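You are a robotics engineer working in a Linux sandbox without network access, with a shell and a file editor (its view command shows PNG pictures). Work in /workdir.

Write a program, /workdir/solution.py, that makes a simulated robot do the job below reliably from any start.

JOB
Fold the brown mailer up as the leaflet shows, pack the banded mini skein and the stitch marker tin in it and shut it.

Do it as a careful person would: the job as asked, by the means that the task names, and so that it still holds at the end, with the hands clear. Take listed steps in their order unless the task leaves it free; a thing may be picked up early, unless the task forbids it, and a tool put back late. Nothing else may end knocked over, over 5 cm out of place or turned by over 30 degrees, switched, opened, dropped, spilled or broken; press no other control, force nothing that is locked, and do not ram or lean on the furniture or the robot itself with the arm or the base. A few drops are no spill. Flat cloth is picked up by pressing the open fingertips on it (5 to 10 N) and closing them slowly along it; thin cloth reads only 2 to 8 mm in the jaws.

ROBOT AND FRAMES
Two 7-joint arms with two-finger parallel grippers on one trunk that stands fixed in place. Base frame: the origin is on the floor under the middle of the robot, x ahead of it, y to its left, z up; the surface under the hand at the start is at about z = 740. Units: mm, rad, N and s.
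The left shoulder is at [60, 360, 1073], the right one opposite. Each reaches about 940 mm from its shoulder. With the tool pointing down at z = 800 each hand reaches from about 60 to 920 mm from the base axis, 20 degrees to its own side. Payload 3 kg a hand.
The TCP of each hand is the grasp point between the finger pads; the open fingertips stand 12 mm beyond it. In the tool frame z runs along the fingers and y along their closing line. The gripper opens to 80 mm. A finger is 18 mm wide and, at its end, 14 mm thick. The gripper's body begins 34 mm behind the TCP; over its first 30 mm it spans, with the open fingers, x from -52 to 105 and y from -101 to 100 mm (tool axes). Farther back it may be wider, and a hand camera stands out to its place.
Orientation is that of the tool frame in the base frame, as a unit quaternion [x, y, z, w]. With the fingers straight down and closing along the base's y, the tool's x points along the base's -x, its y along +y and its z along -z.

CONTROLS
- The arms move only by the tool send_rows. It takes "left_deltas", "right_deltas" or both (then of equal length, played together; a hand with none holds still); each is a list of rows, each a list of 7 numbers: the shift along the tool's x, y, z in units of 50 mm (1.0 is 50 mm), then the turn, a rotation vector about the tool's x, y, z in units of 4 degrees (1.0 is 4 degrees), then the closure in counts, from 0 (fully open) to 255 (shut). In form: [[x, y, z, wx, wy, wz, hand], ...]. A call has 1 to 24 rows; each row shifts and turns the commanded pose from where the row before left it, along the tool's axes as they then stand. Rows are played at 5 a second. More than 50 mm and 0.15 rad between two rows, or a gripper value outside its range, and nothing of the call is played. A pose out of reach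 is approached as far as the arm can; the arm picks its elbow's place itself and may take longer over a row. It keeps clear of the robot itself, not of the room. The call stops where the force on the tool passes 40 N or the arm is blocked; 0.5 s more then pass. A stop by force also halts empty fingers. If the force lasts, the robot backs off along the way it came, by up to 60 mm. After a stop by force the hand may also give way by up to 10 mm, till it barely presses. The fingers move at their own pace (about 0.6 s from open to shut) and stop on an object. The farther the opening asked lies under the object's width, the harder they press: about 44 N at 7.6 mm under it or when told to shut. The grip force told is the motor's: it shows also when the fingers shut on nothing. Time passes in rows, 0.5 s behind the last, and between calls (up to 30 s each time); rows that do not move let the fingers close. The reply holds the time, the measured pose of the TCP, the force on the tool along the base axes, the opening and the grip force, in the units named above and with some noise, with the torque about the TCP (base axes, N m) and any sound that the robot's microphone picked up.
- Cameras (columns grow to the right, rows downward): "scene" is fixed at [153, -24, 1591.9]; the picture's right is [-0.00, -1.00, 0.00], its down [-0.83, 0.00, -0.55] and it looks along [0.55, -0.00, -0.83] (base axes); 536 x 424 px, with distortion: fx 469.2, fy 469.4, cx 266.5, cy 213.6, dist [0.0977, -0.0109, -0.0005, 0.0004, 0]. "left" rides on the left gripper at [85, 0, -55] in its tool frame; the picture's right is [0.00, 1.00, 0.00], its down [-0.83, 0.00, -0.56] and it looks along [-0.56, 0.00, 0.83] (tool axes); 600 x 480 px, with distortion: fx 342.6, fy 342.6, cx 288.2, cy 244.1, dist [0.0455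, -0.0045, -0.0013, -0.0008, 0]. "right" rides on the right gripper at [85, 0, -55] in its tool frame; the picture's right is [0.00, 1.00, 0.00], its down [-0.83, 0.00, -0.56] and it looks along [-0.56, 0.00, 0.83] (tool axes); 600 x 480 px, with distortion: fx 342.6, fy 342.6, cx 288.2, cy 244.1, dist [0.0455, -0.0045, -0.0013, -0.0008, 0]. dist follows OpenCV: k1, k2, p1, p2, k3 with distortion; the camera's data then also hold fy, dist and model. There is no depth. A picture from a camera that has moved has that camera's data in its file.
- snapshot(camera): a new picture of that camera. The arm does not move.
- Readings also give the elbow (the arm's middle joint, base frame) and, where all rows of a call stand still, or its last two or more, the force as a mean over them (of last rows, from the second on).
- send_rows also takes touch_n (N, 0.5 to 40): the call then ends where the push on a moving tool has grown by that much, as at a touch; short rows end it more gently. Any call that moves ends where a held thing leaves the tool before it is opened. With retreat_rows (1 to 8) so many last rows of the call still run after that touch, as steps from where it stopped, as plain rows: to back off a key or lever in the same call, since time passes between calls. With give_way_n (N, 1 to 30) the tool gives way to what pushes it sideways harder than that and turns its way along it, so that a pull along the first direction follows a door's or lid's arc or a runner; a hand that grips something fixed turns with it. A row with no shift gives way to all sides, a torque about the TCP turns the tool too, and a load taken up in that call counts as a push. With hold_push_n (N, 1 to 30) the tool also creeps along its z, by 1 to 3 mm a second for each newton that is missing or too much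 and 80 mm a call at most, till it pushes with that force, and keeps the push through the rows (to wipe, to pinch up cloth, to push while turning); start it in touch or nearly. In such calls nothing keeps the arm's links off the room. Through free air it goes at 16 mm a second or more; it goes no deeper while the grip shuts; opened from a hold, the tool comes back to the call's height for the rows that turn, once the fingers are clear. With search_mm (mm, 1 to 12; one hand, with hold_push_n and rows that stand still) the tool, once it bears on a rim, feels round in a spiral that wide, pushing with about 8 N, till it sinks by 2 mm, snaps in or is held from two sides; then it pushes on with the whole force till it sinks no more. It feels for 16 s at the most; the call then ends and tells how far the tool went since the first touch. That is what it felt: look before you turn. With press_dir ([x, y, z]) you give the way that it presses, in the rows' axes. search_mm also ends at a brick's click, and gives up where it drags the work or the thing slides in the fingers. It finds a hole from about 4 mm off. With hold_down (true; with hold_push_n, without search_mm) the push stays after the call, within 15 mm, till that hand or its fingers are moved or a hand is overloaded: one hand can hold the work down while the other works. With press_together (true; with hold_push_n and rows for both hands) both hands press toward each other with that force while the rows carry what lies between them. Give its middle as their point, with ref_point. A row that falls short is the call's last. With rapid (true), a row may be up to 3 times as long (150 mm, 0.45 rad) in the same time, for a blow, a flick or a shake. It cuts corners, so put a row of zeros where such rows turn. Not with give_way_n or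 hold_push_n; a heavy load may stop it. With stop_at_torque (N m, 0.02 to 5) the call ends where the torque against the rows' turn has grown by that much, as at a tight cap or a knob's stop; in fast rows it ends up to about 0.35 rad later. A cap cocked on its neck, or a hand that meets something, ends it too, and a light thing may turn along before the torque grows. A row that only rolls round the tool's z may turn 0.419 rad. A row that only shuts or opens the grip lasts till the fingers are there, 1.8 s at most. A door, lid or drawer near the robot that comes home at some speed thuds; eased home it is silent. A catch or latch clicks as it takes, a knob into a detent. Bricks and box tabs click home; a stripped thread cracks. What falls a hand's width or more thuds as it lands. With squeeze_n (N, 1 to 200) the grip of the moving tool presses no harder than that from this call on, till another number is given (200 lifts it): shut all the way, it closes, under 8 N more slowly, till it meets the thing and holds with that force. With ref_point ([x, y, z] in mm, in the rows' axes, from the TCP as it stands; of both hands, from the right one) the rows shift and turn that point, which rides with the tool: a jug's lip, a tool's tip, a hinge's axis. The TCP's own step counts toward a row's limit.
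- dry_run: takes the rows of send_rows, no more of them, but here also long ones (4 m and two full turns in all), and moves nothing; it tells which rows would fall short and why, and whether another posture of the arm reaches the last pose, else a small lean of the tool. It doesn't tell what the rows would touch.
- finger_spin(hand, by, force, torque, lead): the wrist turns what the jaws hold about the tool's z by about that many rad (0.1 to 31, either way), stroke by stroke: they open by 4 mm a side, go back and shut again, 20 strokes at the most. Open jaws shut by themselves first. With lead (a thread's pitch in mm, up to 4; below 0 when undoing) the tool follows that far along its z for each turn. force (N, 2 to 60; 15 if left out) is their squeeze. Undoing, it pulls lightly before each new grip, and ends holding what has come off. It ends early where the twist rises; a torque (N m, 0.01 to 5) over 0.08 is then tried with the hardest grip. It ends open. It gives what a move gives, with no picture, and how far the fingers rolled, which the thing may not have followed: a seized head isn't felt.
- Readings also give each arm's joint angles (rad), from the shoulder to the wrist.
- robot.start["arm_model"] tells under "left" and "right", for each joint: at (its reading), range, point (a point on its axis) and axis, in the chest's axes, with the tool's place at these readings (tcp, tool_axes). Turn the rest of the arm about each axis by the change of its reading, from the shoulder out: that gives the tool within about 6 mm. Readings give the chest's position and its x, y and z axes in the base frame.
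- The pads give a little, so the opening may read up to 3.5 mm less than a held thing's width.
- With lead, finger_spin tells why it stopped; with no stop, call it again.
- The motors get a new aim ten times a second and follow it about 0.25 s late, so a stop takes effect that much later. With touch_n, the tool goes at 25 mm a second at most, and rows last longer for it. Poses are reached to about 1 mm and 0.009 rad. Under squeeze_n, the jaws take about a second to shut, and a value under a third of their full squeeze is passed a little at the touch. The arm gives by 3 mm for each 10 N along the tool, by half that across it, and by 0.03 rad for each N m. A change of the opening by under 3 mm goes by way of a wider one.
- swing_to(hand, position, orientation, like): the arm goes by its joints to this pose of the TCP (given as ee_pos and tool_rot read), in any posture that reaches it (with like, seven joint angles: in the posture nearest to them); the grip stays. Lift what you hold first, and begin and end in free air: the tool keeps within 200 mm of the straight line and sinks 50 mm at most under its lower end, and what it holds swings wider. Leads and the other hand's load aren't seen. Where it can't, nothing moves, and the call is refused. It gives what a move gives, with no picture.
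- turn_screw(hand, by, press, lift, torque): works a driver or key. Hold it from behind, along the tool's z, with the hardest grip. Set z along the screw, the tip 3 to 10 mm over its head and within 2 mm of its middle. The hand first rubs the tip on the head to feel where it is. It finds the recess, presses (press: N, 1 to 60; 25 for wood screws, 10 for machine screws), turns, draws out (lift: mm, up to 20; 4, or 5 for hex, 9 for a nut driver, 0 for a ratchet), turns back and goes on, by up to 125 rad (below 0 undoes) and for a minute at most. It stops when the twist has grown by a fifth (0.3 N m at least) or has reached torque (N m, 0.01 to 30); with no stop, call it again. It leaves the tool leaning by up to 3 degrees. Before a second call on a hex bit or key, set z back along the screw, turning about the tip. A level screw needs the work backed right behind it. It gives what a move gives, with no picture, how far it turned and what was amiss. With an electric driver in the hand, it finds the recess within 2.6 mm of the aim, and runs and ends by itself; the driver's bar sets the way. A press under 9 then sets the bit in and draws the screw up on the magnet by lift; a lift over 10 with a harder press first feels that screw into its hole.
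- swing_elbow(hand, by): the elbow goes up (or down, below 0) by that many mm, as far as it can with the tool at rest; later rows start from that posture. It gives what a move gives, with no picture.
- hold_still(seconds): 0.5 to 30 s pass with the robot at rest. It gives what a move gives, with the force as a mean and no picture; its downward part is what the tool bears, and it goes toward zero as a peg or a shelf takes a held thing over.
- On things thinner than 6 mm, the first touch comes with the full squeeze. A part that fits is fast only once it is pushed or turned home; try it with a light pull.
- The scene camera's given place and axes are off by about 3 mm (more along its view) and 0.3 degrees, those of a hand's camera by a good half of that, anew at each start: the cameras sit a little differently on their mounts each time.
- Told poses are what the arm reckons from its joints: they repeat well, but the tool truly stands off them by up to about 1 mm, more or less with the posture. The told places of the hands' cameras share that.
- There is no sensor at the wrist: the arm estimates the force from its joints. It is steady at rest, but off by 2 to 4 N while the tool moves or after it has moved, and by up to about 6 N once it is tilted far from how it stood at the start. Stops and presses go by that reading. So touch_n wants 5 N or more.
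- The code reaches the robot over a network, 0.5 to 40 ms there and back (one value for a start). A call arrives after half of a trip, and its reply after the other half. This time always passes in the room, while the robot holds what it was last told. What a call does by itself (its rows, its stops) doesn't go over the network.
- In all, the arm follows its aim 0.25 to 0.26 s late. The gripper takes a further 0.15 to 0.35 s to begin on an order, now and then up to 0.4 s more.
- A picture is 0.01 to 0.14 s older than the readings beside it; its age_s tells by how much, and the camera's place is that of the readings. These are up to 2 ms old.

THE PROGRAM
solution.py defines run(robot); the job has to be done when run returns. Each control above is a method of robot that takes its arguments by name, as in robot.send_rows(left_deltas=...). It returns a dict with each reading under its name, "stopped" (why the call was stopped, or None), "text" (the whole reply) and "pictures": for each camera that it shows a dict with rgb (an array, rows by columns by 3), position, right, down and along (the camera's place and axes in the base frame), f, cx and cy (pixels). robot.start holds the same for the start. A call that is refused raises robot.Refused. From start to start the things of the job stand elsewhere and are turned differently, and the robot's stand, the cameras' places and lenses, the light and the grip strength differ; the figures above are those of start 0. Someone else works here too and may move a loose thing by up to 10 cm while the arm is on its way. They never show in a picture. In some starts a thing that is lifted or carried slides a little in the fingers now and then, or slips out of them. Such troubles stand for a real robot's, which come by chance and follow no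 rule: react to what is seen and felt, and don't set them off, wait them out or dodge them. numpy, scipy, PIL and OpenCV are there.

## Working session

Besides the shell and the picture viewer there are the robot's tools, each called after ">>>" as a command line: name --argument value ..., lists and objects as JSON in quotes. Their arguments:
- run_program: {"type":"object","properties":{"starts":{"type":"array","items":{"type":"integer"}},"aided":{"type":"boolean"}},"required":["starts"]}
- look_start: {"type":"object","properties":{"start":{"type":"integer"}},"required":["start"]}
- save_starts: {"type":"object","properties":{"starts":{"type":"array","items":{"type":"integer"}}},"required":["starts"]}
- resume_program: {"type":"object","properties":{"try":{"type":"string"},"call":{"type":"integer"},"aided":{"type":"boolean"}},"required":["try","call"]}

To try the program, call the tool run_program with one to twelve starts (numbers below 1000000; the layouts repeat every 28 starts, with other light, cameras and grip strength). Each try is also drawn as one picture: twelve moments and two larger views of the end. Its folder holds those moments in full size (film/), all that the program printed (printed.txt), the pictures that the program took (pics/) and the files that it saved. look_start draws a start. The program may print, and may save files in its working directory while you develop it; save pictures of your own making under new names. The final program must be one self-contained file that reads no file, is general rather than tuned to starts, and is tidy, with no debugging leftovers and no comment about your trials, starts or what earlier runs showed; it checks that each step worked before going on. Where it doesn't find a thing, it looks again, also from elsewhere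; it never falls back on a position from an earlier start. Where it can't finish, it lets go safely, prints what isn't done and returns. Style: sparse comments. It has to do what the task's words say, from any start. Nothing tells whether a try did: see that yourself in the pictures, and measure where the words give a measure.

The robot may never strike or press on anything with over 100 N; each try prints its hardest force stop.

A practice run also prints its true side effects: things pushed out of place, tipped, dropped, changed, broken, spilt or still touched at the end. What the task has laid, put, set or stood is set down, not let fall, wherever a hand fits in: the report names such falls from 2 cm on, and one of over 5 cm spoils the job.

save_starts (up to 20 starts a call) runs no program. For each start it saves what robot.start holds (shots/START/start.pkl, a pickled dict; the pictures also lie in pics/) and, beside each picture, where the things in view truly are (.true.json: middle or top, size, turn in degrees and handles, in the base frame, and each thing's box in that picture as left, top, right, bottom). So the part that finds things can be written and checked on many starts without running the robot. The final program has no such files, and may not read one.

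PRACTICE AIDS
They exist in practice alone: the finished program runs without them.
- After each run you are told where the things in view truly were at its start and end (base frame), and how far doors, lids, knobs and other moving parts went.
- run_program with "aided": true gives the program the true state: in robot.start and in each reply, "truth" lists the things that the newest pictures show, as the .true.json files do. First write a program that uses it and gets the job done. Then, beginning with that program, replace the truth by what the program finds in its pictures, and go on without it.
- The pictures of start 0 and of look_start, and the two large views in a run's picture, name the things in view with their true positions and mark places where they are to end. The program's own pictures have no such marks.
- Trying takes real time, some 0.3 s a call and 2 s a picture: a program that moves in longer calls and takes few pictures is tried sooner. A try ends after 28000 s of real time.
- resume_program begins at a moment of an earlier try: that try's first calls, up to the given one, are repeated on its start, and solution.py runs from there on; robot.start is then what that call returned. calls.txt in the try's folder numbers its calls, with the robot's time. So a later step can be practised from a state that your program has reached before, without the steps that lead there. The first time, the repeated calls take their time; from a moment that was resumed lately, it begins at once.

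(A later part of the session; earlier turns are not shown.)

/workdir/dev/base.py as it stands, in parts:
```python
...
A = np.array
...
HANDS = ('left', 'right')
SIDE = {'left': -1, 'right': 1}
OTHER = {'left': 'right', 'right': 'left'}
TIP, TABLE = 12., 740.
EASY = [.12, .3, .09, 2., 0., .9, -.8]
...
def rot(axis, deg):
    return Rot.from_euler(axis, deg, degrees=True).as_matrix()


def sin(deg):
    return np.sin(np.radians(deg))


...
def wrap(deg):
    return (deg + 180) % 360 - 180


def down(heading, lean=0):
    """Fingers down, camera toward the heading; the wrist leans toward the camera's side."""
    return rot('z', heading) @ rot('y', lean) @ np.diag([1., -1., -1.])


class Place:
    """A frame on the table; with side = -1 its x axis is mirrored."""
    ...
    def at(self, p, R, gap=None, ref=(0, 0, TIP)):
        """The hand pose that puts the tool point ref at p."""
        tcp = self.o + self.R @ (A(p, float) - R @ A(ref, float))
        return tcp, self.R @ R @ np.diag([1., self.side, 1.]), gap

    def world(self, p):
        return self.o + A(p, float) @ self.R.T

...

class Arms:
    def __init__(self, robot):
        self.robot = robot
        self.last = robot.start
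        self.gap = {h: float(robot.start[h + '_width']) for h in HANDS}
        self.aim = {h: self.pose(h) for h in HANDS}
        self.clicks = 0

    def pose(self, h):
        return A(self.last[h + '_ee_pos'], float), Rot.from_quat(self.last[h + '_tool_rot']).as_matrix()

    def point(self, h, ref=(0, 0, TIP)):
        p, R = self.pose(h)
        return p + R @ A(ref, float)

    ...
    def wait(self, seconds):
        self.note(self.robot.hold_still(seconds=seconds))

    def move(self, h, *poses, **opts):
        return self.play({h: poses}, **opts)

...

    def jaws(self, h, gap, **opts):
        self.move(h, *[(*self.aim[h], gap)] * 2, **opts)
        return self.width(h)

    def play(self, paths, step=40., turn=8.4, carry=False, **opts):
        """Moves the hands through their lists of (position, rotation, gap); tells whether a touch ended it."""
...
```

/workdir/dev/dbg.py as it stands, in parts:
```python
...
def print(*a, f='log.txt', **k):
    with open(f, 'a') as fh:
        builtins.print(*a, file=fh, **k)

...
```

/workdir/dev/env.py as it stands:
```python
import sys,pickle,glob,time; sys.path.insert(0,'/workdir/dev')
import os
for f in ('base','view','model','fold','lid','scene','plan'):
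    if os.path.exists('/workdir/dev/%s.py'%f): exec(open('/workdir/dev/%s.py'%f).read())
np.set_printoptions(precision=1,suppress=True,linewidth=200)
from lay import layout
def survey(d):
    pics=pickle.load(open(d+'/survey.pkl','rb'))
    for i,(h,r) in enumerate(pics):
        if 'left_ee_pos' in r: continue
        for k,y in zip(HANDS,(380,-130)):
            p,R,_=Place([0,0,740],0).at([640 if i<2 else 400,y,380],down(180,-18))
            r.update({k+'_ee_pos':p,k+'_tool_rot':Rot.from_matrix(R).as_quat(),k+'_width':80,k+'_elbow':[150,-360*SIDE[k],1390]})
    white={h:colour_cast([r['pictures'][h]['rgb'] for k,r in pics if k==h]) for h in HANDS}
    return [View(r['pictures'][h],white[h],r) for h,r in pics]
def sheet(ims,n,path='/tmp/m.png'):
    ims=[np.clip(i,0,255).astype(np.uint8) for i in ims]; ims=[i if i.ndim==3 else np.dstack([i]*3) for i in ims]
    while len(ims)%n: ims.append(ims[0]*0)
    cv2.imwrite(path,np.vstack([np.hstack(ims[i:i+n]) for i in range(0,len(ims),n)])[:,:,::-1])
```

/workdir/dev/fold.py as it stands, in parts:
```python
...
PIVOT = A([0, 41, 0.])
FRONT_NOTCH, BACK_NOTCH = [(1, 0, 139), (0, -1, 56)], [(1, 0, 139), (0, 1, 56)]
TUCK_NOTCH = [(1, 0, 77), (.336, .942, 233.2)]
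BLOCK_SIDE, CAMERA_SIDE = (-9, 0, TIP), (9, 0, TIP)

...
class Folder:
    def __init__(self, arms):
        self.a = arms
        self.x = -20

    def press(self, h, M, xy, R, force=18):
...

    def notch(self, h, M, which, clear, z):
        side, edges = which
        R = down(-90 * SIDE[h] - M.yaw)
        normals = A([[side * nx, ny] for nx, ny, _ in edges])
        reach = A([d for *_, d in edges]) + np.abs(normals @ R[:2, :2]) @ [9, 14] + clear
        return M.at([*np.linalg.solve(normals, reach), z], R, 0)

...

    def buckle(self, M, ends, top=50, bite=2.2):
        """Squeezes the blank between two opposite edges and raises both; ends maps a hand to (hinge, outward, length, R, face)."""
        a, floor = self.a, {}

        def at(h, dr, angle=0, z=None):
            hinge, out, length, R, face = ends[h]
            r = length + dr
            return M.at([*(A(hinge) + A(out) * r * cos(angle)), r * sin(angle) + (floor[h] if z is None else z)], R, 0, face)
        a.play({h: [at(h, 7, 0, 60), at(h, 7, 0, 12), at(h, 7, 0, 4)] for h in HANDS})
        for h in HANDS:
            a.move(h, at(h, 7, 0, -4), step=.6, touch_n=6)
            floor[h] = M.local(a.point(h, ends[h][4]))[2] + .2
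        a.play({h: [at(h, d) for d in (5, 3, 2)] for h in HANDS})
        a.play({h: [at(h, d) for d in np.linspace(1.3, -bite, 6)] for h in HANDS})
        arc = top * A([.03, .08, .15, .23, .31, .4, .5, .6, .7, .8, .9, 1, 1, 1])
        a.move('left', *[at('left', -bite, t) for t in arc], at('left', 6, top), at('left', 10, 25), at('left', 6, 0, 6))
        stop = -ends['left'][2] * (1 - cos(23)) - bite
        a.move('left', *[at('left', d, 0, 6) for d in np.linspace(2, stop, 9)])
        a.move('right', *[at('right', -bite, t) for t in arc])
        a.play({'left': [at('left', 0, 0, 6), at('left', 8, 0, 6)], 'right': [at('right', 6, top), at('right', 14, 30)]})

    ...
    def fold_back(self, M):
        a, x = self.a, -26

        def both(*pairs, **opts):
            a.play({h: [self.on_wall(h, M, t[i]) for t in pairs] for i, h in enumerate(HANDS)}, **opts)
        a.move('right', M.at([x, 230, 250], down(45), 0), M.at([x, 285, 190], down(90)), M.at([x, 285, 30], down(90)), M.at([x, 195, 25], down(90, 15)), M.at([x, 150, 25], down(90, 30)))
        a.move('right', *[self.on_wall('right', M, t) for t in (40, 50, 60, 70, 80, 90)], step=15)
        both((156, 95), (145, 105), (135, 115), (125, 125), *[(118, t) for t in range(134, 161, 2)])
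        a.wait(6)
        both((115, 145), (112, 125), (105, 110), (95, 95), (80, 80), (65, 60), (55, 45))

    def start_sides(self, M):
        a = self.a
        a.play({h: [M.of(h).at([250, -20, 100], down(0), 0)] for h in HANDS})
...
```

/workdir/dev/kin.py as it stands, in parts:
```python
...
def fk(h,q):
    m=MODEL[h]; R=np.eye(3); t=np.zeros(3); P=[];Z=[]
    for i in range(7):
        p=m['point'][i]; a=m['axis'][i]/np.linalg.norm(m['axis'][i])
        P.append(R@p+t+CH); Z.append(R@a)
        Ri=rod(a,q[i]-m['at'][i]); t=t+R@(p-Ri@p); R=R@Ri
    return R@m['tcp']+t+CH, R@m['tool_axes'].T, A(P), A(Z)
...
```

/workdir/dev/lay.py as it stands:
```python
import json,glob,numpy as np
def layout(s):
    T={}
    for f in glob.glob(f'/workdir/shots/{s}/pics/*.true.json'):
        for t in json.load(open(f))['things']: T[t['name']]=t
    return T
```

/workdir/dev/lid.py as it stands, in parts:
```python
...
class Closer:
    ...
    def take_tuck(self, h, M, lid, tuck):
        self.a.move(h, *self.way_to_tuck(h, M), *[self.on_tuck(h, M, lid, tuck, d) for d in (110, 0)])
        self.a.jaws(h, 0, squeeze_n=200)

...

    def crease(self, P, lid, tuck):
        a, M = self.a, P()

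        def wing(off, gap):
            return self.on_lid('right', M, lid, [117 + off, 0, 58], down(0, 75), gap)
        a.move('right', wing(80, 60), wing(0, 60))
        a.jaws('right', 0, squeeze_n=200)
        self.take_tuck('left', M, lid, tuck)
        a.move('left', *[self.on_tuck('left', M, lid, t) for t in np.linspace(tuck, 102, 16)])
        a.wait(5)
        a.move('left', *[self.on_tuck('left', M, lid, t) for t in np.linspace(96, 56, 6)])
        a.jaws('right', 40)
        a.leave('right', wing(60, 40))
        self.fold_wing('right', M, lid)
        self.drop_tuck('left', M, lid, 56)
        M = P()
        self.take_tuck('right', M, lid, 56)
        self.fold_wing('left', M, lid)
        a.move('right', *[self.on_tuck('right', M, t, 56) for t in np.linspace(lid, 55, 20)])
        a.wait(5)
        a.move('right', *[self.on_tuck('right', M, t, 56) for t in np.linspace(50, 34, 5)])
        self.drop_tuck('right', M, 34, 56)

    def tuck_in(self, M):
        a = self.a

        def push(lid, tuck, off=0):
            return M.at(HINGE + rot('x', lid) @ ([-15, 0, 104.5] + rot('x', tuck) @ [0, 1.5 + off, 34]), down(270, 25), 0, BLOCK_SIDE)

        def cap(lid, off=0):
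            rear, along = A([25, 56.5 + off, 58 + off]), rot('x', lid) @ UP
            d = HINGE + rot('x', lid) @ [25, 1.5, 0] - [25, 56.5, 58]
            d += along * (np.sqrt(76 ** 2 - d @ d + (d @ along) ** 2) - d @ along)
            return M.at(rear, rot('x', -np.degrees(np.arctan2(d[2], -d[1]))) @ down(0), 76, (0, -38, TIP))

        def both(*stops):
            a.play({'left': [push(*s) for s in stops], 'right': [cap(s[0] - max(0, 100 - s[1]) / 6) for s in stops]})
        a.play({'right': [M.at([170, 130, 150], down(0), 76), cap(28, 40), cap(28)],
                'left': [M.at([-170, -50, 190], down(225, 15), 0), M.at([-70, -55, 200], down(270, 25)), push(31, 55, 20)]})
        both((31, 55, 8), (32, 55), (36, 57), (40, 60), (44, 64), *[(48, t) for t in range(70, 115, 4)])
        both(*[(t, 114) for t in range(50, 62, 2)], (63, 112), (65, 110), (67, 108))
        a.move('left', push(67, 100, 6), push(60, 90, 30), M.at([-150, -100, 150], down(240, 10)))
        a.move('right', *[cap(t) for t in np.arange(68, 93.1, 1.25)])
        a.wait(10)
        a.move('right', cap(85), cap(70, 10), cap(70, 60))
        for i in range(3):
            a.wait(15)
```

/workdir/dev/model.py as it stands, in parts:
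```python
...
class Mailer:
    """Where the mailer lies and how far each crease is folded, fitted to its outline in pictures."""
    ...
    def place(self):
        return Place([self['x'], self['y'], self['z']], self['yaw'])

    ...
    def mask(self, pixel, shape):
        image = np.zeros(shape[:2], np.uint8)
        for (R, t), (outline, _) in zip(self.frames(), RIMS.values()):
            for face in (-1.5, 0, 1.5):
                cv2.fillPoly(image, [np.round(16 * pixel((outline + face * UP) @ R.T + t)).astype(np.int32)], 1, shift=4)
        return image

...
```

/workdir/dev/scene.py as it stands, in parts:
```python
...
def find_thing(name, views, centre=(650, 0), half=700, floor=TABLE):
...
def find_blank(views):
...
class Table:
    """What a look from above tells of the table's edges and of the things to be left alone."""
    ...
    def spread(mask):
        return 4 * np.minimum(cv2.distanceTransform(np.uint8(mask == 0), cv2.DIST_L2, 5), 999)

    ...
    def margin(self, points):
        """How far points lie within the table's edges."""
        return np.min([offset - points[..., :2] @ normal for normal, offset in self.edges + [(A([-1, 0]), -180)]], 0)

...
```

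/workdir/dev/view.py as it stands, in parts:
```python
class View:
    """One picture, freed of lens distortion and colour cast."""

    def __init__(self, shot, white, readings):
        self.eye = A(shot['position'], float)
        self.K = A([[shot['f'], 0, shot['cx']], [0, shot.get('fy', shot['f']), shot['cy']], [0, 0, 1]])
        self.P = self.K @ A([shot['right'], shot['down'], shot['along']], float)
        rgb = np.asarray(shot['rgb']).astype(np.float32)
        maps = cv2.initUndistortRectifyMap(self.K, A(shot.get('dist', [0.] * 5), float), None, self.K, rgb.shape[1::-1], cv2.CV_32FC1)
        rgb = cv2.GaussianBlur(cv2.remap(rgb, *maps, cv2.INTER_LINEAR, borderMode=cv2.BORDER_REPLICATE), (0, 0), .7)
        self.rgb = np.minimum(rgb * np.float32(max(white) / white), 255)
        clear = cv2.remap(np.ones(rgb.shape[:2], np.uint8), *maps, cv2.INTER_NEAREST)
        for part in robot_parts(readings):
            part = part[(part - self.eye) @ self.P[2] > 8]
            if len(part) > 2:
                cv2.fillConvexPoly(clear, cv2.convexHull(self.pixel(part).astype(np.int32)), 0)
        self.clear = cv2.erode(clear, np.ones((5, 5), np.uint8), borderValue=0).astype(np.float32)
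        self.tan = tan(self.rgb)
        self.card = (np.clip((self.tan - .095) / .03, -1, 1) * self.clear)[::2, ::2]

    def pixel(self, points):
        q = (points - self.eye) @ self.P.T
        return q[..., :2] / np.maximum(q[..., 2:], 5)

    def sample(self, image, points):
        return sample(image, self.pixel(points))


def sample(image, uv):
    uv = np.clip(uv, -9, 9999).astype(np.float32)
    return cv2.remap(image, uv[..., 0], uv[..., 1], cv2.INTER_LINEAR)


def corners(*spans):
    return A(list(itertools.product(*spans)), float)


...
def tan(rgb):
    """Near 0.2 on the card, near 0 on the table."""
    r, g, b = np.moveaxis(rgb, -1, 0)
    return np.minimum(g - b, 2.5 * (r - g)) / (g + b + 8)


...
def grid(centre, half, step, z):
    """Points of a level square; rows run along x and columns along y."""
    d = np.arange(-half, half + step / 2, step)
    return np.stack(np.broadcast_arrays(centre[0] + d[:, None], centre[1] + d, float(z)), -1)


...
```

```bash
cd /workdir && pkill -f k2.py
cat > dev/pk.py <<'EOF'
import os; os.environ['OMP_NUM_THREADS']='1'
exec(open('/workdir/dev/base.py').read())
import sys
from scipy.optimize import minimize
np.set_printoptions(precision=1,suppress=True)
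def boxpts(x,y,h,d=7):
    g=[np.linspace(a,b,int(abs(b-a)/d)+2) for a,b in (x,y,h)]
    P=A(list(itertools.product(*g))); on=sum((np.isclose(P[:,i],s[0])|np.isclose(P[:,i],s[1]))*1 for i,s in enumerate((x,y,h)))
    return P[on>=2]*[1,1,-1]
w=21
parts=[((-9,9),(w,w+15),(0,16)),((-10,10),(w,w+21),(16,31)),((-10,10),(w,w+26),(31,46))]
parts+=[(a,(-b[1],-b[0]),c) for a,b,c in parts]+[((-20,20),(-102,102),(46,130)),((-52,-20),(-16,16),(56,93)),((76,114),(-15,15),(60,90)),((-45,45),(-45,45),(120,250))]
H=np.vstack([boxpts(*p,d=3) for p in parts])
def sdf(P,lo,hi):
    q=np.maximum(A(lo)-P,P-A(hi)); return np.linalg.norm(np.maximum(q,0),axis=1)+np.minimum(q.max(1),0)
RIM=np.vstack([np.linspace([-85,-52.5,69],[85,-52.5,69],60),np.linspace([-85,52.5,69],[85,52.5,69],60),np.linspace([85,-52,70],[85,52,70],40),np.linspace([-85,-52,70],[-85,52,70],40),np.linspace([95,-52,70],[95,52,70],40),np.linspace([-95,-52,70],[-95,52,70],40)])
SK=A([[sx*47,sy*9,sz*4] for sx in(-1,1) for sy in(-1,1) for sz in (-1,1)],float)
def cons(v,lid):
    off,lean,hd,ax,ay,x,y,z=v
    R=rot('x',ax)@rot('y',ay)@down(hd); t=A([x,y,z])
    P=H@R.T+t; L=(P-[0,54,68.5])@rot('x',lid)
    c=[(-1.5-L[:,1]).min()-3]
    Q=(RIM-t)@R*[1,1,-1]
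    c+=[sdf(Q,[p[0][0],p[1][0],p[2][0]],[p[0][1],p[1][1],p[2][1]]).min()-3 for p in parts]
    B=A([[sx*20,sy*102,-46] for sx in(-1,1) for sy in (-1,1)]); F=A([[sx*9,sy*(w+14),0] for sx in(-1,1) for sy in (-1,1)])@R.T+t
    c+=[50-np.abs(F[:,1]).max(),82-np.abs(F[:,0]).max()]
    S=((SK+[0,0,12]-[off,0,4+9*abs(sin(lean))])@down(0,lean))@R.T+t
    c+=[S[:,2].min()-8-4,52.5-8-4-np.abs(S[:,1]).max(),82-8-np.abs(S[:,0]).max()]
    ax_=S[4]-S[0]; ang=np.degrees(np.arctan2(abs(ax_[1]),abs(ax_[0])))
    c+=[float(sys.argv[2])-ang]
    return A(c),S.mean(0),ang
lid=float(sys.argv[1]); rng=np.random.default_rng(0); res=[]
for k in range(40):
    v=[rng.uniform(-40,40),rng.uniform(-40,25),rng.uniform(-90,90),rng.uniform(0,35),0,0,-10,60]
    r=minimize(lambda v:cons(v,lid)[1][2],v,method='SLSQP',bounds=[(-40,40),(-42,26),(-100,100),(-10,60),(-50,50),(-80,80),(-50,50),(20,100)],constraints=dict(type='ineq',fun=lambda v:cons(v,lid)[0]),options=dict(maxiter=60,eps=1e-2))
    c,m,ang=cons(r.x,lid)
    if c.min()>-.5: res.append((m[2]-15,r.x,m,ang))
for r in sorted(res,key=lambda r:r[0])[:12:2]: print('fall %.0f'%r[0],r[1],r[2],round(r[3]))
EOF
(python3 dev/pk.py -14 42 > /tmp/p1 &  python3 dev/pk.py -14 25 > /tmp/p2; wait; python3 dev/pk.py -42 42 > /tmp/p3 &  python3 dev/pk.py -42 25 > /tmp/p4; wait); tail /tmp/p[1-4]
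```

```text
==> /tmp/p1 <==
fall 13 [-40.  -22.3   4.2  56.5  -1.4 -43.  -26.6  31.2] [ -4.1 -16.8  28.1] 20
fall 17 [-40.  -16.9   0.   24.7  -0.  -54.  -18.2  37.4] [-14.1 -15.5  31.6] 7
fall 25 [40.  11.3 37.6 29.4 -0.  13.8  8.7 54.1] [-18.2 -12.   40.5] 29
fall 25 [40.  11.3 37.6 29.4 -0.   2.3  8.7 54.1] [-29.7 -12.   40.5] 29
fall 25 [-40.  -11.3 -37.6  29.4  -0.   -8.1   8.7  54.1] [ 24.  -12.   40.5] 29
fall 26 [40.  11.3 37.6 29.4 -0.   2.3  8.7 54.1] [-29.7 -12.   40.5] 29

==> /tmp/p2 <==
fall 13 [ 40.   17.9  -2.4  56.5   0.   13.2 -26.3  30.6] [-26.4 -19.3  28. ] 16
fall 23 [-40.    8.8 -17.3  60.   19.5 -59.9 -26.7  47.6] [-21.  -32.1  37.5] 0
fall 26 [-40.  -14.1 -35.2  29.8  -1.1  -6.2   8.9  55.8] [26.7 -9.4 41.2] 25
fall 26 [40.  13.2 35.2 30.3  0.3  9.7  9.4 55.7] [-23.3  -9.   41.2] 25
fall 26 [40.  15.7 35.3 28.8  2.2 31.4  7.9 56.2] [ -1.5 -10.3  41.3] 25
fall 28 [-40.  -28.4 -32.8  21.7  -7.2 -42.9  -2.9  61.5] [-10.1 -17.1  43.2] 21

==> /tmp/p3 <==
fall 20 [-40.  -29.8 -28.3   9.8 -13.6 -33.4   0.8  46.9] [  1.7 -14.7  35.3] 22
fall 20 [-40.  -29.4 -28.2   9.9 -13.1 -16.5   0.9  47. ] [ 18.7 -14.7  35.3] 22
fall 20 [-40.  -29.2 -28.5  10.  -12.7  -6.4   1.2  47.2] [ 28.7 -14.5  35.5] 23
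fall 20 [40.  26.  28.9 12.2 10.6  8.4  2.  46.8] [-26.6 -14.2  35.5] 23
fall 20 [40.  26.  28.9 12.2 10.6 11.3  2.  46.8] [-23.7 -14.2  35.5] 23
fall 20 [40.  26.  28.9 12.2 10.5  8.4  2.  46.8] [-26.6 -14.2  35.5] 23

==> /tmp/p4 <==
fall 20 [-40.  -29.4 -28.2   9.9 -13.1  -7.8   0.9  47. ] [ 27.3 -14.7  35.3] 22
fall 20 [40.  26.  28.9 12.2 10.5  8.4  2.  46.8] [-26.6 -14.2  35.5] 23
fall 21 [-39.4 -28.6 -28.3  10.  -11.8  -5.8   0.9  47.1] [ 28.7 -14.6  35.6] 23
fall 21 [40.  26.  29.1 12.2 10.5  6.1  2.2 46.9] [-28.8 -14.1  35.6] 23
fall 21 [39.1 25.6 29.6 12.4 10.  12.2  2.5 47. ] [-21.8 -13.8  35.8] 24
fall 21 [-40.  -42.   22.1  13.2 -13.3  -5.6  -1.7  51. ] [28.2 13.8 36.2] 25
```

```bash
cd /workdir && python3 - <<'EOF'
s=open('dev/pk.py').read()
s=s.replace("SK=A(","RIM=np.vstack([RIM-[0,0,d] for d in (0,10,20,35,50)])\nSK=A(",1)
s=s.replace("c+=[float(sys.argv[2])-ang]","c+=[float(sys.argv[2])-ang,-19-S.mean(0)[0],S.mean(0)[0]+21,S.mean(0)[1]+7]")
s=s.replace("v=[rng.uniform(-40,40),rng.uniform(-40,25),rng.uniform(-90,90),rng.uniform(0,35),0,0,-10,60]","v=[-38,-22,rng.uniform(-60,0),rng.uniform(10,35),rng.uniform(-10,20),-50,5,65]").replace("(-40,40),(-42,26)","(-38,-37),(-float(sys.argv[3]),-float(sys.argv[3])+.1)").replace("range(40)","range(6)").replace("[:12:2]","[:2]")
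open('dev/pk.py','w').write(s)
EOF
for l in 0 12 24; do (python3 dev/pk.py -14 25 $l > /tmp/p1 &  python3 dev/pk.py -14 35 $l > /tmp/p2; wait); echo lean $l; cat /tmp/p1 /tmp/p2; done
python3 -c "
import sys; sys.path.insert(0,'dev')
from kin import *
np.set_printoptions(precision=1,suppress=True)
p,R,P,Z=fk('left',A([0,1.2,0,.467,0,1.2,0])); print(np.linalg.norm(P[5]-P[1]),P[1],(P[5]-p)@R)
for q in (.7,.8,.9,1.,2.9,3.03): p,R,P,Z=fk('left',A([0,1.2,0,q,0,1.2,0])); print(q,np.linalg.norm(P[5]-P[1]))
"
```

```text
lean 0
fall 37 [-38.    0.  -32.8  34.2   7.2 -52.3  12.2  60.2] [-19.6  -7.   51.9] 25
fall 37 [-37.    0.  -32.7  34.    7.2 -50.9  11.8  59.8] [-19.   -7.   51.9] 25
fall 35 [-37.9   0.  -43.1  34.5   8.  -48.4  16.7  61.1] [-19.9  -7.   49.8] 35
fall 35 [-37.    0.  -43.1  34.3   8.  -46.9  16.2  60.8] [-19.  -7.  50.] 35
lean 12
fall 28 [-37.1 -11.9 -34.3  32.5   4.2 -49.8  10.9  57.7] [-19.   -4.8  43.1] 22
fall 28 [-37.  -11.9 -34.3  32.5   4.2 -49.7  10.9  57.7] [-19.   -4.8  43.1] 22
fall 28 [-37.  -11.9 -34.3  32.5   4.2 -49.7  10.9  57.7] [-19.   -4.8  43.1] 22
fall 28 [-37.  -11.9 -34.5  32.3   4.3 -49.7  10.7  57.8] [-19.   -5.2  43.1] 22
lean 24
fall 30 [-38.  -23.9 -31.7  27.6  -2.1 -50.5   5.2  62.6] [-19.   -7.   44.7] 18
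fall 30 [-37.  -23.9 -33.8  27.3  -2.9 -49.1   6.2  62.3] [-19.   -7.   44.8] 20
fall 30 [-37.  -23.9 -33.8  27.3  -2.9 -49.1   6.2  62.3] [-19.   -7.   44.8] 20
fall 31 [-38.  -24.  -25.3  27.4   2.9 -51.4   0.8  64.4] [-19.   -7.   45.6] 10
719.3664844684075 [  60.  360. 1073.] [  88.    -0.1 -207.1]
0.7 714.5372351199385
0.8 709.5109456988278
0.9 702.727122978712
1.0 694.2031879791812
2.9 257.2174897311089
3.03 214.84351263408593
```

```bash
cd /workdir && python3 - <<'EOF'
s=open('dev/base.py').read()
s=s.replace('''class Arms:
''','''def heading_of(R):
    return np.degrees(np.arctan2(R[0, 1], -R[1, 1]))


def twist(h, pose):
    """How far the wrist is rolled from the middle of its range, which ends at about 160 degrees."""
    x, y, _ = pose[0] - SHOULDER[h]
    return wrap(heading_of(pose[1]) - np.degrees(np.arctan2(y, x)) + 134 * SIDE[h])


def stretch(h, pose):
    """The distance from the shoulder to the wrist, which can be from about 220 to 718."""
    wrist = (pose[0] - SHOULDER[h]) @ pose[1] - [0, 0, 207]
    return np.hypot(np.hypot(*wrist[:2]) - 88, wrist[2])


class Mirrored:
    """The robot as seen in a mirror along its middle, for work on its left side."""
    FLIPS = {'deltas': [1, -1, 1, -1, 1, -1, 1], 'tool_rot': [-1, 1, -1, 1], 'orientation': [-1, 1, -1, 1],
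             **dict.fromkeys(('ee_pos', 'elbow', 'position', 'press_dir', 'wrist_force', 'mean force'), [1, -1, 1])}

    def __init__(self, robot, readings):
        self.robot, self.Refused, self.start = robot, robot.Refused, self.flip(readings)

    def __getattr__(self, name):
        return lambda **args: self.flip(getattr(self.robot, name)(**self.flip(args)))

    def flip(self, values):
        out = {}
        for key, value in values.items():
            hand, _, rest = key.partition('_')
            kind, key = (rest, OTHER[hand] + '_' + rest) if hand in HANDS else (key, key)
            if kind in self.FLIPS:
                value = [[v * f for v, f in zip(row, self.FLIPS[kind])] for row in value] if kind == 'deltas' else (A(value) * self.FLIPS[kind]).tolist()
            elif kind in ('hand', 'camera'):
                value = OTHER[value]
            elif kind == 'pictures':
                value = {OTHER.get(name, name): {**shot, **{k: A(shot[k]) * [1, -1, 1] for k in ('position', 'right', 'down', 'along')}}
                         for name, shot in value.items()}
            out[key] = value
        return out


class Arms:
''',1)
s=s.replace("TIP, TABLE =","SHOULDER = {'left': A([60, 360, 1073.]), 'right': A([60, -360, 1073.])}\nTIP, TABLE =")
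s=s.replace('''    def jaws(self''','''    def travel(self, goals, height=0, **opts):
        """Goes up, across at no less than that height of the fingertips, and down, turning each wrist within its range."""
        paths = {}
        for h, (p, R, gap) in goals.items():
            p0, R0 = self.aim[h]
            a, b = (A([*q[:2], max(q[2], TABLE + TIP + height)]) for q in (p0, p))
            turn, about = heading_of(R) - heading_of(R0), twist(h, (p, R)) - twist(h, (p0, R0))
            turn = about + wrap(turn - about)
            lean = Rot.from_matrix((rot('z', turn) @ R0).T @ R).as_rotvec()
            paths[h] = [(a + (b - a) * t, rot('z', turn * t) @ R0 @ Rot.from_rotvec(lean * t).as_matrix(), gap if t else None)
                        for t in np.linspace(0, 1, 4)] + [(p, R, gap)]
        self.play(paths, **opts)

    def snapshot(self, h):
        return self.robot.snapshot(camera=h)['pictures'][h], self.last

    def jaws(self''',1)
open('dev/base.py','w').write(s)

s=open('dev/view.py').read()
s=s.replace("def __init__(self, shot, white, readings):","def __init__(self, shot, readings, white, card=.14):")
s=s.replace("self.tan = tan(self.rgb)\n","self.tan = tan(self.rgb) * np.float32(.14 / card)\n")
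open('dev/view.py','w').write(s)
s=open('dev/env.py').read()
s=s.replace("View(r['pictures'][h],white[h],r)","View(r['pictures'][h],r,white[h])")
open('dev/env.py','w').write(s)

s=open('dev/fold.py').read()
i,j=s.index("    def notch("),s.index("    def buckle(")
s=s[:i]+s[j:]
s=s.replace("""FRONT_NOTCH, BACK_NOTCH = [(1, 0, 139), (0, -1, 56)], [(1, 0, 139), (0, 1, 56)]
TUCK_NOTCH = [(1, 0, 77), (.336, .942, 233.2)]
""","").replace("        self.x = -20\n","")
s=s.replace("""            a.move(h, at(h, 7, 0, -4), step=.6, touch_n=6)
            floor[h] = M.local(a.point(h, ends[h][4]))[2] + .2
""","""            touched = a.move(h, at(h, 7, 0, -4), step=.6, touch_n=6)
            floor[h] = M.local(a.point(h, ends[h][4]))[2] + .2 if touched else .3
""")
s=s.replace("""(65, 60), (55, 45))
""","""(65, 60), (55, 45))
        a.play({'left': [M.at([x, -115, 60], down(270, 30)), M.at([-80, -130, 110], down(240, 10))],
                'right': [M.at([x, 170, 35], down(90, 35)), M.at([200, 180, 70], down(60))]})
""")
open('dev/fold.py','w').write(s)

s=open('dev/lid.py').read()
s=s.replace("""    def crease(self, P, lid, tuck):
        a, M = self.a, P()
""","""    def crease(self, M, lid, tuck):
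        a = self.a
""").replace("""        M = P()
        self.take_tuck('right', M, lid, 56)
""","""
    def lower(self, M, lid):
        a = self.a
        self.take_tuck('right', M, lid, 56)
""").replace("""        for i in range(3):
            a.wait(15)
""","").replace("np.arange(68, 93.1, 1.25)","np.arange(68, 92.1, 1.2)")
open('dev/lid.py','w').write(s)
EOF
cat > dev/plan.py <<'EOF'

NOTCHES = {'front': [(1, 0, 139), (0, -1, 56)], 'back': [(1, 0, 139), (0, 1, 56)], 'tuck': [(1, 0, 77), (.336, .942, 233.2)]}
OUTLINE = np.unique(np.vstack([outline for outline, _ in RIMS.values()]), axis=0)
WALL_ROOM = [corners((-60, 10), (-280, 0), (25,)), corners((-45, 10), (0, 312), (0,)), corners((-128, 76), (0, 315), (46,)), corners((-45, 10), (0, 400), (110,))]
SIDE_ROOM = [corners((-275, 275), (-125, 95), (8,)), corners((-345, 345), (-30, 20), (28,))]


def over(value, limit):
    return np.maximum(A(value) - limit, 0)


def notch(h, M, which, clear, z):
    """The shut fingers in a notch of the flat blank, that far from both of its edges."""
    side, edges = which[0], NOTCHES[which[1]]
    R = down(-90 * SIDE[h] - M.yaw)
    normals = A([[side * nx, ny] for nx, ny, _ in edges])
    reach = A([d for *_, d in edges]) + np.abs(normals @ R[:2, :2]) @ [9, 14] + clear
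    return M.at([*np.linalg.solve(normals, reach), z], R, 0)


def best_stroke(way):
    """The two opposite notches by which the hands take the blank furthest along its way, and how far."""
    choices = []
    for side, far, order in itertools.product((-1, 1), ('back', 'tuck'), (1, -1)):
        pair, spare = dict(zip(HANDS[::order], [(side, 'front'), (-side, far)])), []
        for W in way:
            poses = [notch(h, W, pair[h], 8, 0) for h in HANDS]
            spare.append(min(poses[0][0][1] - poses[1][0][1] - 170, *[225 - abs(stretch(h, p) - 475) for h, p in zip(HANDS, poses)]))
        n = next((i for i, v in enumerate(spare) if v < 0), len(way))
        choices.append((n, min(spare[:n + 1]), pair))
    return max(choices, key=lambda c: c[:2])[::2]


def hand_points(pose, gap):
    fingers = corners((-9, 9), (-gap / 2 - 14, -gap / 2, gap / 2, gap / 2 + 14), (TIP,))
    return pose[0] + np.vstack([fingers, corners((-20, 20), np.linspace(-102, 102, 7), (-34, -118)), [(-52, 0, -44), (98, 0, -48), (114, 0, -68)],
                                corners((-45, 45), (-45, 45), (-120, -200))]) @ pose[1].T


class Plan:
    """Where the walls are folded, where the box is finished, and the way on which the blank is slid there."""

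    def __init__(self, table, start):
        self.table, self.start = table, start
        self.work = min((Place([x, side * y, TABLE], -90 - 8 * side, side)
                         for side in (1, -1) for x in range(480, 531, 10) for y in range(-250, -49, 20)), key=self.work_cost)
        if self.work.side > 0:
            self.flat = min((Place([x, y, TABLE], yaw) for x in range(350, 561, 10) for y in range(-290, -29, 20)
                             for yaw in range(-115, -74, 5) if yaw >= -105 or y < -150), key=self.flat_cost)
            self.way = self.best_way()
            self.free = self.free_map()

    def work_cost(self, M):
        t, (x, y, _) = self.table, M.o
        return (abs(x - 500) + .3 * abs(M.side * y + 150) + .15 * np.linalg.norm(M.o - self.start.o) + 25 * (M.side < 0)
                + 5 * over(25, t.margin(M.world(RIMS['base'][0]))).max() + .3 * over(10, t.margin(M.world(corners((-245, 245), (0,), (0,))))).sum()
                + 5 * over(15, t.room(M.world(np.vstack(SIDE_ROOM)))).max())

    def flat_cost(self, M):
        t, (x, y, _) = self.table, M.o
        far = stretch('right', M.at([-26, 300, 0], down(0)))
        room = t.room(M.world(np.vstack(WALL_ROOM + [OUTLINE]))).min()
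        return (.1 * np.linalg.norm(M.o - self.work.o) + .03 * np.linalg.norm(M.o - self.start.o) + .5 * abs(M.yaw + 98)
                + .3 * over(far, 660) + 5 * over(far, 695) + .2 * over(y, -80) + .3 * over(40, room) + 3 * over(15, room)
                + 3 * over(15, t.margin(M.world(RIMS['base'][0]))).max() + .2 * over(10, t.margin(M.world([(-26, -135, 0), (-26, 298, 0)]))).sum())

    def way_by(self, spot):
        """Straight to the spot, round on it, and straight on."""
        turn = wrap(self.flat.yaw - self.start.yaw)
        stops = A([(*p[:2], self.start.yaw + turn * t) for p, t in ((self.start.world(PIVOT), 0), (spot, 0), (spot, 1), (self.flat.world(PIVOT), 1))])
        way = [s for a, b in zip(stops, stops[1:]) for s in np.linspace(a, b, int(np.linalg.norm((b - a) * [1, 1, 3]) / 17) + 2)[1:]]
        return [self.start] + [Place([x, y, TABLE] - rot('z', yaw) @ PIVOT, yaw) for x, y, yaw in way]

    def best_way(self):
        t, ends = self.table, A([M.world(PIVOT) for M in (self.start, self.flat)])
        spots = grid(ends.mean(0), 200, 20, TABLE).reshape(-1, 3)
        shapes = A([(OUTLINE - PIVOT) @ rot('z', self.start.yaw + turn).T for turn in np.linspace(0, wrap(self.flat.yaw - self.start.yaw), 30)])
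        swept = [spots[:, None] + shapes.reshape(-1, 3)] + [(end + (spots - end) * k)[:, None] + shape
                                                           for end, shape in zip(ends, shapes[[0, -1]]) for k in (.25, .5, .75)]
        cost = (np.linalg.norm(spots[:, None] - ends, axis=2).sum(1) + .2 * np.linalg.norm(spots[:, :2] - [520, 0], axis=1)
                + 5 * over(130, t.margin(spots)) + sum(w * over(25, t.room(s).min(1)) for w, s in zip([8] + [2] * 6, swept)))
        return self.way_by(spots[cost.argmin()])

    def free_map(self):
        """How far each point of the table is from where the blank and the hands will pass."""
        t = self.table
        used = np.zeros(t.distance.shape, np.uint8)
        for W in self.way:
            used |= Mailer(x=W.o[0], y=W.o[1], z=TABLE, yaw=W.yaw).mask(t.pixel, used.shape)
            for finger in t.pixel(W.world(np.vstack([corners((-163, 163), (-80, 80), (0,)), corners((-101, 101), (237,), (0,))]))):
                cv2.circle(used, tuple(map(int, finger)), 5, 1, -1)
        for lump in ([self.flat.world(r) for r in WALL_ROOM[:2]] + [self.work.world(r) for r in SIDE_ROOM]
                     + [np.vstack([M.world(corners((-235, 235), (-70, 70), (0,))) for M in (self.flat, self.work)])]):
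            cv2.fillConvexPoly(used, cv2.convexHull(np.int32(t.pixel(lump))), 1)
        return np.float32(t.spread(used))
EOF
cat > dev/pack.py <<'EOF'

WIDTH = {'skein': 35, 'tin': 48}
BODY = {'skein': corners((-38, 0, 38), (0,), (-17,)), 'tin': A([(0, 0, -17.)])}


def grips(name, packing):
    """Ways to hold a thing, as fingertips and rotation in its own frame, each with a cost."""
    if name == 'tin':
        return [(0, A([0, 0, -8. if packing else -12]), down(heading)) for heading in range(0, 360, 15)]
    holds = [(37, 15, 0)] if packing else [(0, 0, 0)] + list(itertools.product((37,), (0, 15, 25, 35), (-20, -10, 0, 10, 20)))
    out = []
    for (off, lean, roll), end, camera in itertools.product(holds, (0, 180), (0, 180)):
        if lean < 25 or not camera:
            tips = [-off, 0, -13 + 9 * sin(lean) + 36 * abs(sin(roll))]
            R = rot('x', roll) @ rot('y', -lean) @ down(camera)
            out.append((.1 * off + .1 * lean + .5 * abs(roll), rot('z', end) @ tips, rot('z', end) @ R))
    return out


class Chooser:
    """Chooses how to take the skein or the tin, and where to put it by."""

    def __init__(self, plan, things):
        self.plan, self.table, self.things = plan, plan.table, things

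    def awkward(self, name, h, pose, box=None):
        points, reach = hand_points(pose, WIDTH[name] + 20), stretch(h, pose)
        cost = (.02 * abs(reach - 480) + 5 * over(reach, 706) + over(290, reach) + .02 * abs(twist(h, pose)) + 3 * over(abs(twist(h, pose)), 140)
                + 2 * over(8, self.table.room(points)).max() + .1 * over(-SIDE[h] * pose[0][1], 0))
        for other, T in self.things.items():
            if other != name:
                cost += 3 * over(WIDTH[other] / 2 + 10, np.linalg.norm(points[:8, None, :2] - T.world(BODY[other])[:, :2], axis=2)).max()
        if box:
            local = box.local(points)
            for middle, half in (((0, 0, 0), (110, 70, 85)), ((0, 80, 150), (155, 45, 95))):
                cost += 3 * over((A(half) - np.abs(local - middle)).min(1), 0).max()
        return cost

    def picks(self, name, T, box=None):
        return sorted(((cost + self.awkward(name, h, T.at(*grip), box), h, grip) for h in HANDS for cost, *grip in grips(name, box)), key=lambda c: c[0])

    def clearance(self, name, places):
        """How well the thing would lie out of the way, and on the table, at these places."""
        t, points = self.table, A([T.world(BODY[name]) for T in places])
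        gaps = [sample(self.plan.free, t.pixel(points)), t.room(points) + 10, t.margin(points) - 10]
        gaps += [np.linalg.norm(points - p, axis=2) - 45 for other, T in self.things.items() if other != name for p in T.world(BODY[other])]
        return A(gaps).min(2) - WIDTH[name] / 2

    def may_stay(self, name):
        T = self.things[name]
        return self.clearance(name, [T])[0, 0] > 10 and self.picks(name, T, self.plan.work)[0][0] < 30

    def parking(self, name):
        T, (_, h, grip) = self.things[name], self.picks(name, self.things[name])[0]
        spots = grid((550, 50), 560, 16, T.o[2]).reshape(-1, 3)
        spots = spots[(self.table.margin(spots) > 30) & (np.abs(np.linalg.norm((spots - SHOULDER[h])[:, :2], axis=1) - 540) < 280)]
        places = [Place(p, yaw) for p in spots for yaw in T.yaw + np.arange(0, 360, 45 if name == 'skein' else 90)]
        costs = 4 * over(22, self.clearance(name, places).min(0)) + [.05 * np.linalg.norm(P.o - T.o) + .03 * abs(wrap(P.yaw - T.yaw)) for P in places]
        best = np.inf, None
        for i in np.argsort(costs):
            cost = costs[i] + (self.awkward(name, h, places[i].at(*grip)) if costs[i] < best[0] else 0)
            if cost < best[0]:
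                best = min(best, (cost + over(self.picks(name, places[i], self.plan.work)[0][0], 15), places[i]), key=lambda c: c[0])
        self.cost = best[0]
        return h, grip, best[1]
EOF
sed -i "s/'scene','plan')/'scene','plan','pack')/" dev/env.py
cat >> dev/env.py <<'EOF'
def flipviews(V):
    for v in V: v.eye=v.eye*[1,-1,1]; v.P=v.P*[1,-1,1]
def draw_plan(T,P,th,label):
    im=T.rgb.copy(); im[np.abs(T.distance)<5]=(255,0,0); im[(P.free>0)&(P.free<5)]=(255,255,0)
    for W,c in ((P.flat,(0,0,255)),):
        m=Mailer(x=W.o[0],y=W.o[1],z=TABLE,yaw=W.yaw).mask(T.pixel,im.shape); cv2.drawContours(im,cv2.findContours(m,0,1)[0],-1,c,1)
    cv2.polylines(im,[np.int32(T.pixel(P.work.world(RIMS['base'][0])))],True,(0,255,0),1)
    for n,X in th.items():
        for p in T.pixel(X.world(BODY[n])): cv2.circle(im,tuple(map(int,p)),WIDTH[n]//8,(0,255,255),2)
    im=im[::-1,::-1][80:-75,20:-45].copy()
    cv2.putText(im,label,(5,20),0,.7,(255,255,0),2); return im
EOF
cat > dev/t_plan.py <<'EOF'
exec(open('/workdir/dev/env.py').read())
ims=[]
for d in sorted(glob.glob('runs/05[45]*')):
    s=int(d[14:]); V=survey(d); o='%2d'%s
    for k in range(2):
        B=find_blank(V); th={n:find_thing(n,V) for n in ('skein','tin')}; T=Table(V,B,th); t0=time.time(); P=Plan(T,B.place())
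        if P.work.side>0: break
        flipviews(V); o+='M'
    o+=' flat %s %d work %s strokes'%(P.flat.o[:2],P.flat.yaw,P.work.o[:2]); way=P.way
    while len(way)>1:
        n,pair=best_stroke(way); o+=' %d'%n
        if n<2: break
        way=way[n-1:]
    t1=time.time(); C=Chooser(P,th)
    for n in th:
        if not C.may_stay(n):
            c=C.picks(n,th[n])[0][0]; h,g,th[n]=C.parking(n); o+=' | %s %s pick %d park %d'%(n,h,c,C.cost)
    print(o,'%.1f %.1f'%(t1-t0,time.time()-t1))
    ims.append(draw_plan(T,P,th,d[14:]))
sheet(ims,5)
EOF
python3 dev/t_plan.py
```

```text
 1 flat [460. -90.] -100 work [500. -50.] strokes 22 | skein left pick 45 park 58 | tin left pick 2 park 85 0.7 1.7
13 flat [ 440. -110.] -95 work [ 500. -150.] strokes 28 18 | tin left pick 1 park 43 0.7 0.6
18 flat [ 410. -150.] -105 work [ 500. -150.] strokes 8 | tin left pick 4 park 24 0.6 0.2
19 flat [ 470. -150.] -100 work [ 500. -150.] strokes 18 | skein right pick 4 park 37 | tin left pick 1 park 20 0.5 0.4
21M flat [ 410. -270.] -105 work [ 500. -190.] strokes 10 | skein right pick 68 park 46 | tin left pick 2 park 15 0.4 0.5
 8M flat [ 400. -270.] -105 work [ 500. -170.] strokes 8 | skein right pick 63 park 35 | tin left pick 2 park 13 0.6 0.7
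 9 flat [ 450. -250.] -115 work [ 500. -130.] strokes 16 22 14 | skein right pick 11 park 16 | tin left pick 3 park 39 0.8 0.7
 0 flat [460. -90.] -100 work [ 500. -110.] strokes 19 | skein left pick 30 park 31 | tin left pick 3 park 54 0.7 1.3
10M flat [ 370. -270.] -100 work [ 500. -170.] strokes 10 | skein right pick 61 park 63 | tin left pick 1 park 19 0.6 0.8
11 flat [ 470. -130.] -100 work [ 500. -150.] strokes 28 | skein left pick 28 park 46 | tin left pick 3 park 7 0.5 0.3
12 flat [410. -90.] -100 work [500. -70.] strokes 14 | tin left pick 3 park 35 0.5 0.2
14 flat [ 530. -170.] -115 work [ 520. -110.] strokes 16 | skein left pick 31 park 34 | tin right pick 30 park 30 0.5 1.2
17 flat [ 480. -170.] -100 work [ 500. -150.] strokes 15 | tin left pick 2 park 34 0.4 0.1
 2 flat [ 440. -110.] -95 work [ 500. -150.] strokes 20 | tin left pick 2 park 37 0.5 0.1
25 flat [450. -90.] -100 work [500. -50.] strokes 26 | skein left pick 41 park 47 | tin left pick 4 park 61 0.5 1.2
 5 flat [ 470. -150.] -100 work [ 500. -150.] strokes 15 | skein left pick 28 park 27 | tin left pick 1 park 5 0.4 0.4
 7 flat [ 480. -170.] -100 work [ 500. -150.] strokes 22 12 | skein left pick 25 park 9 | tin left pick 4 park 36 0.5 0.3
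```

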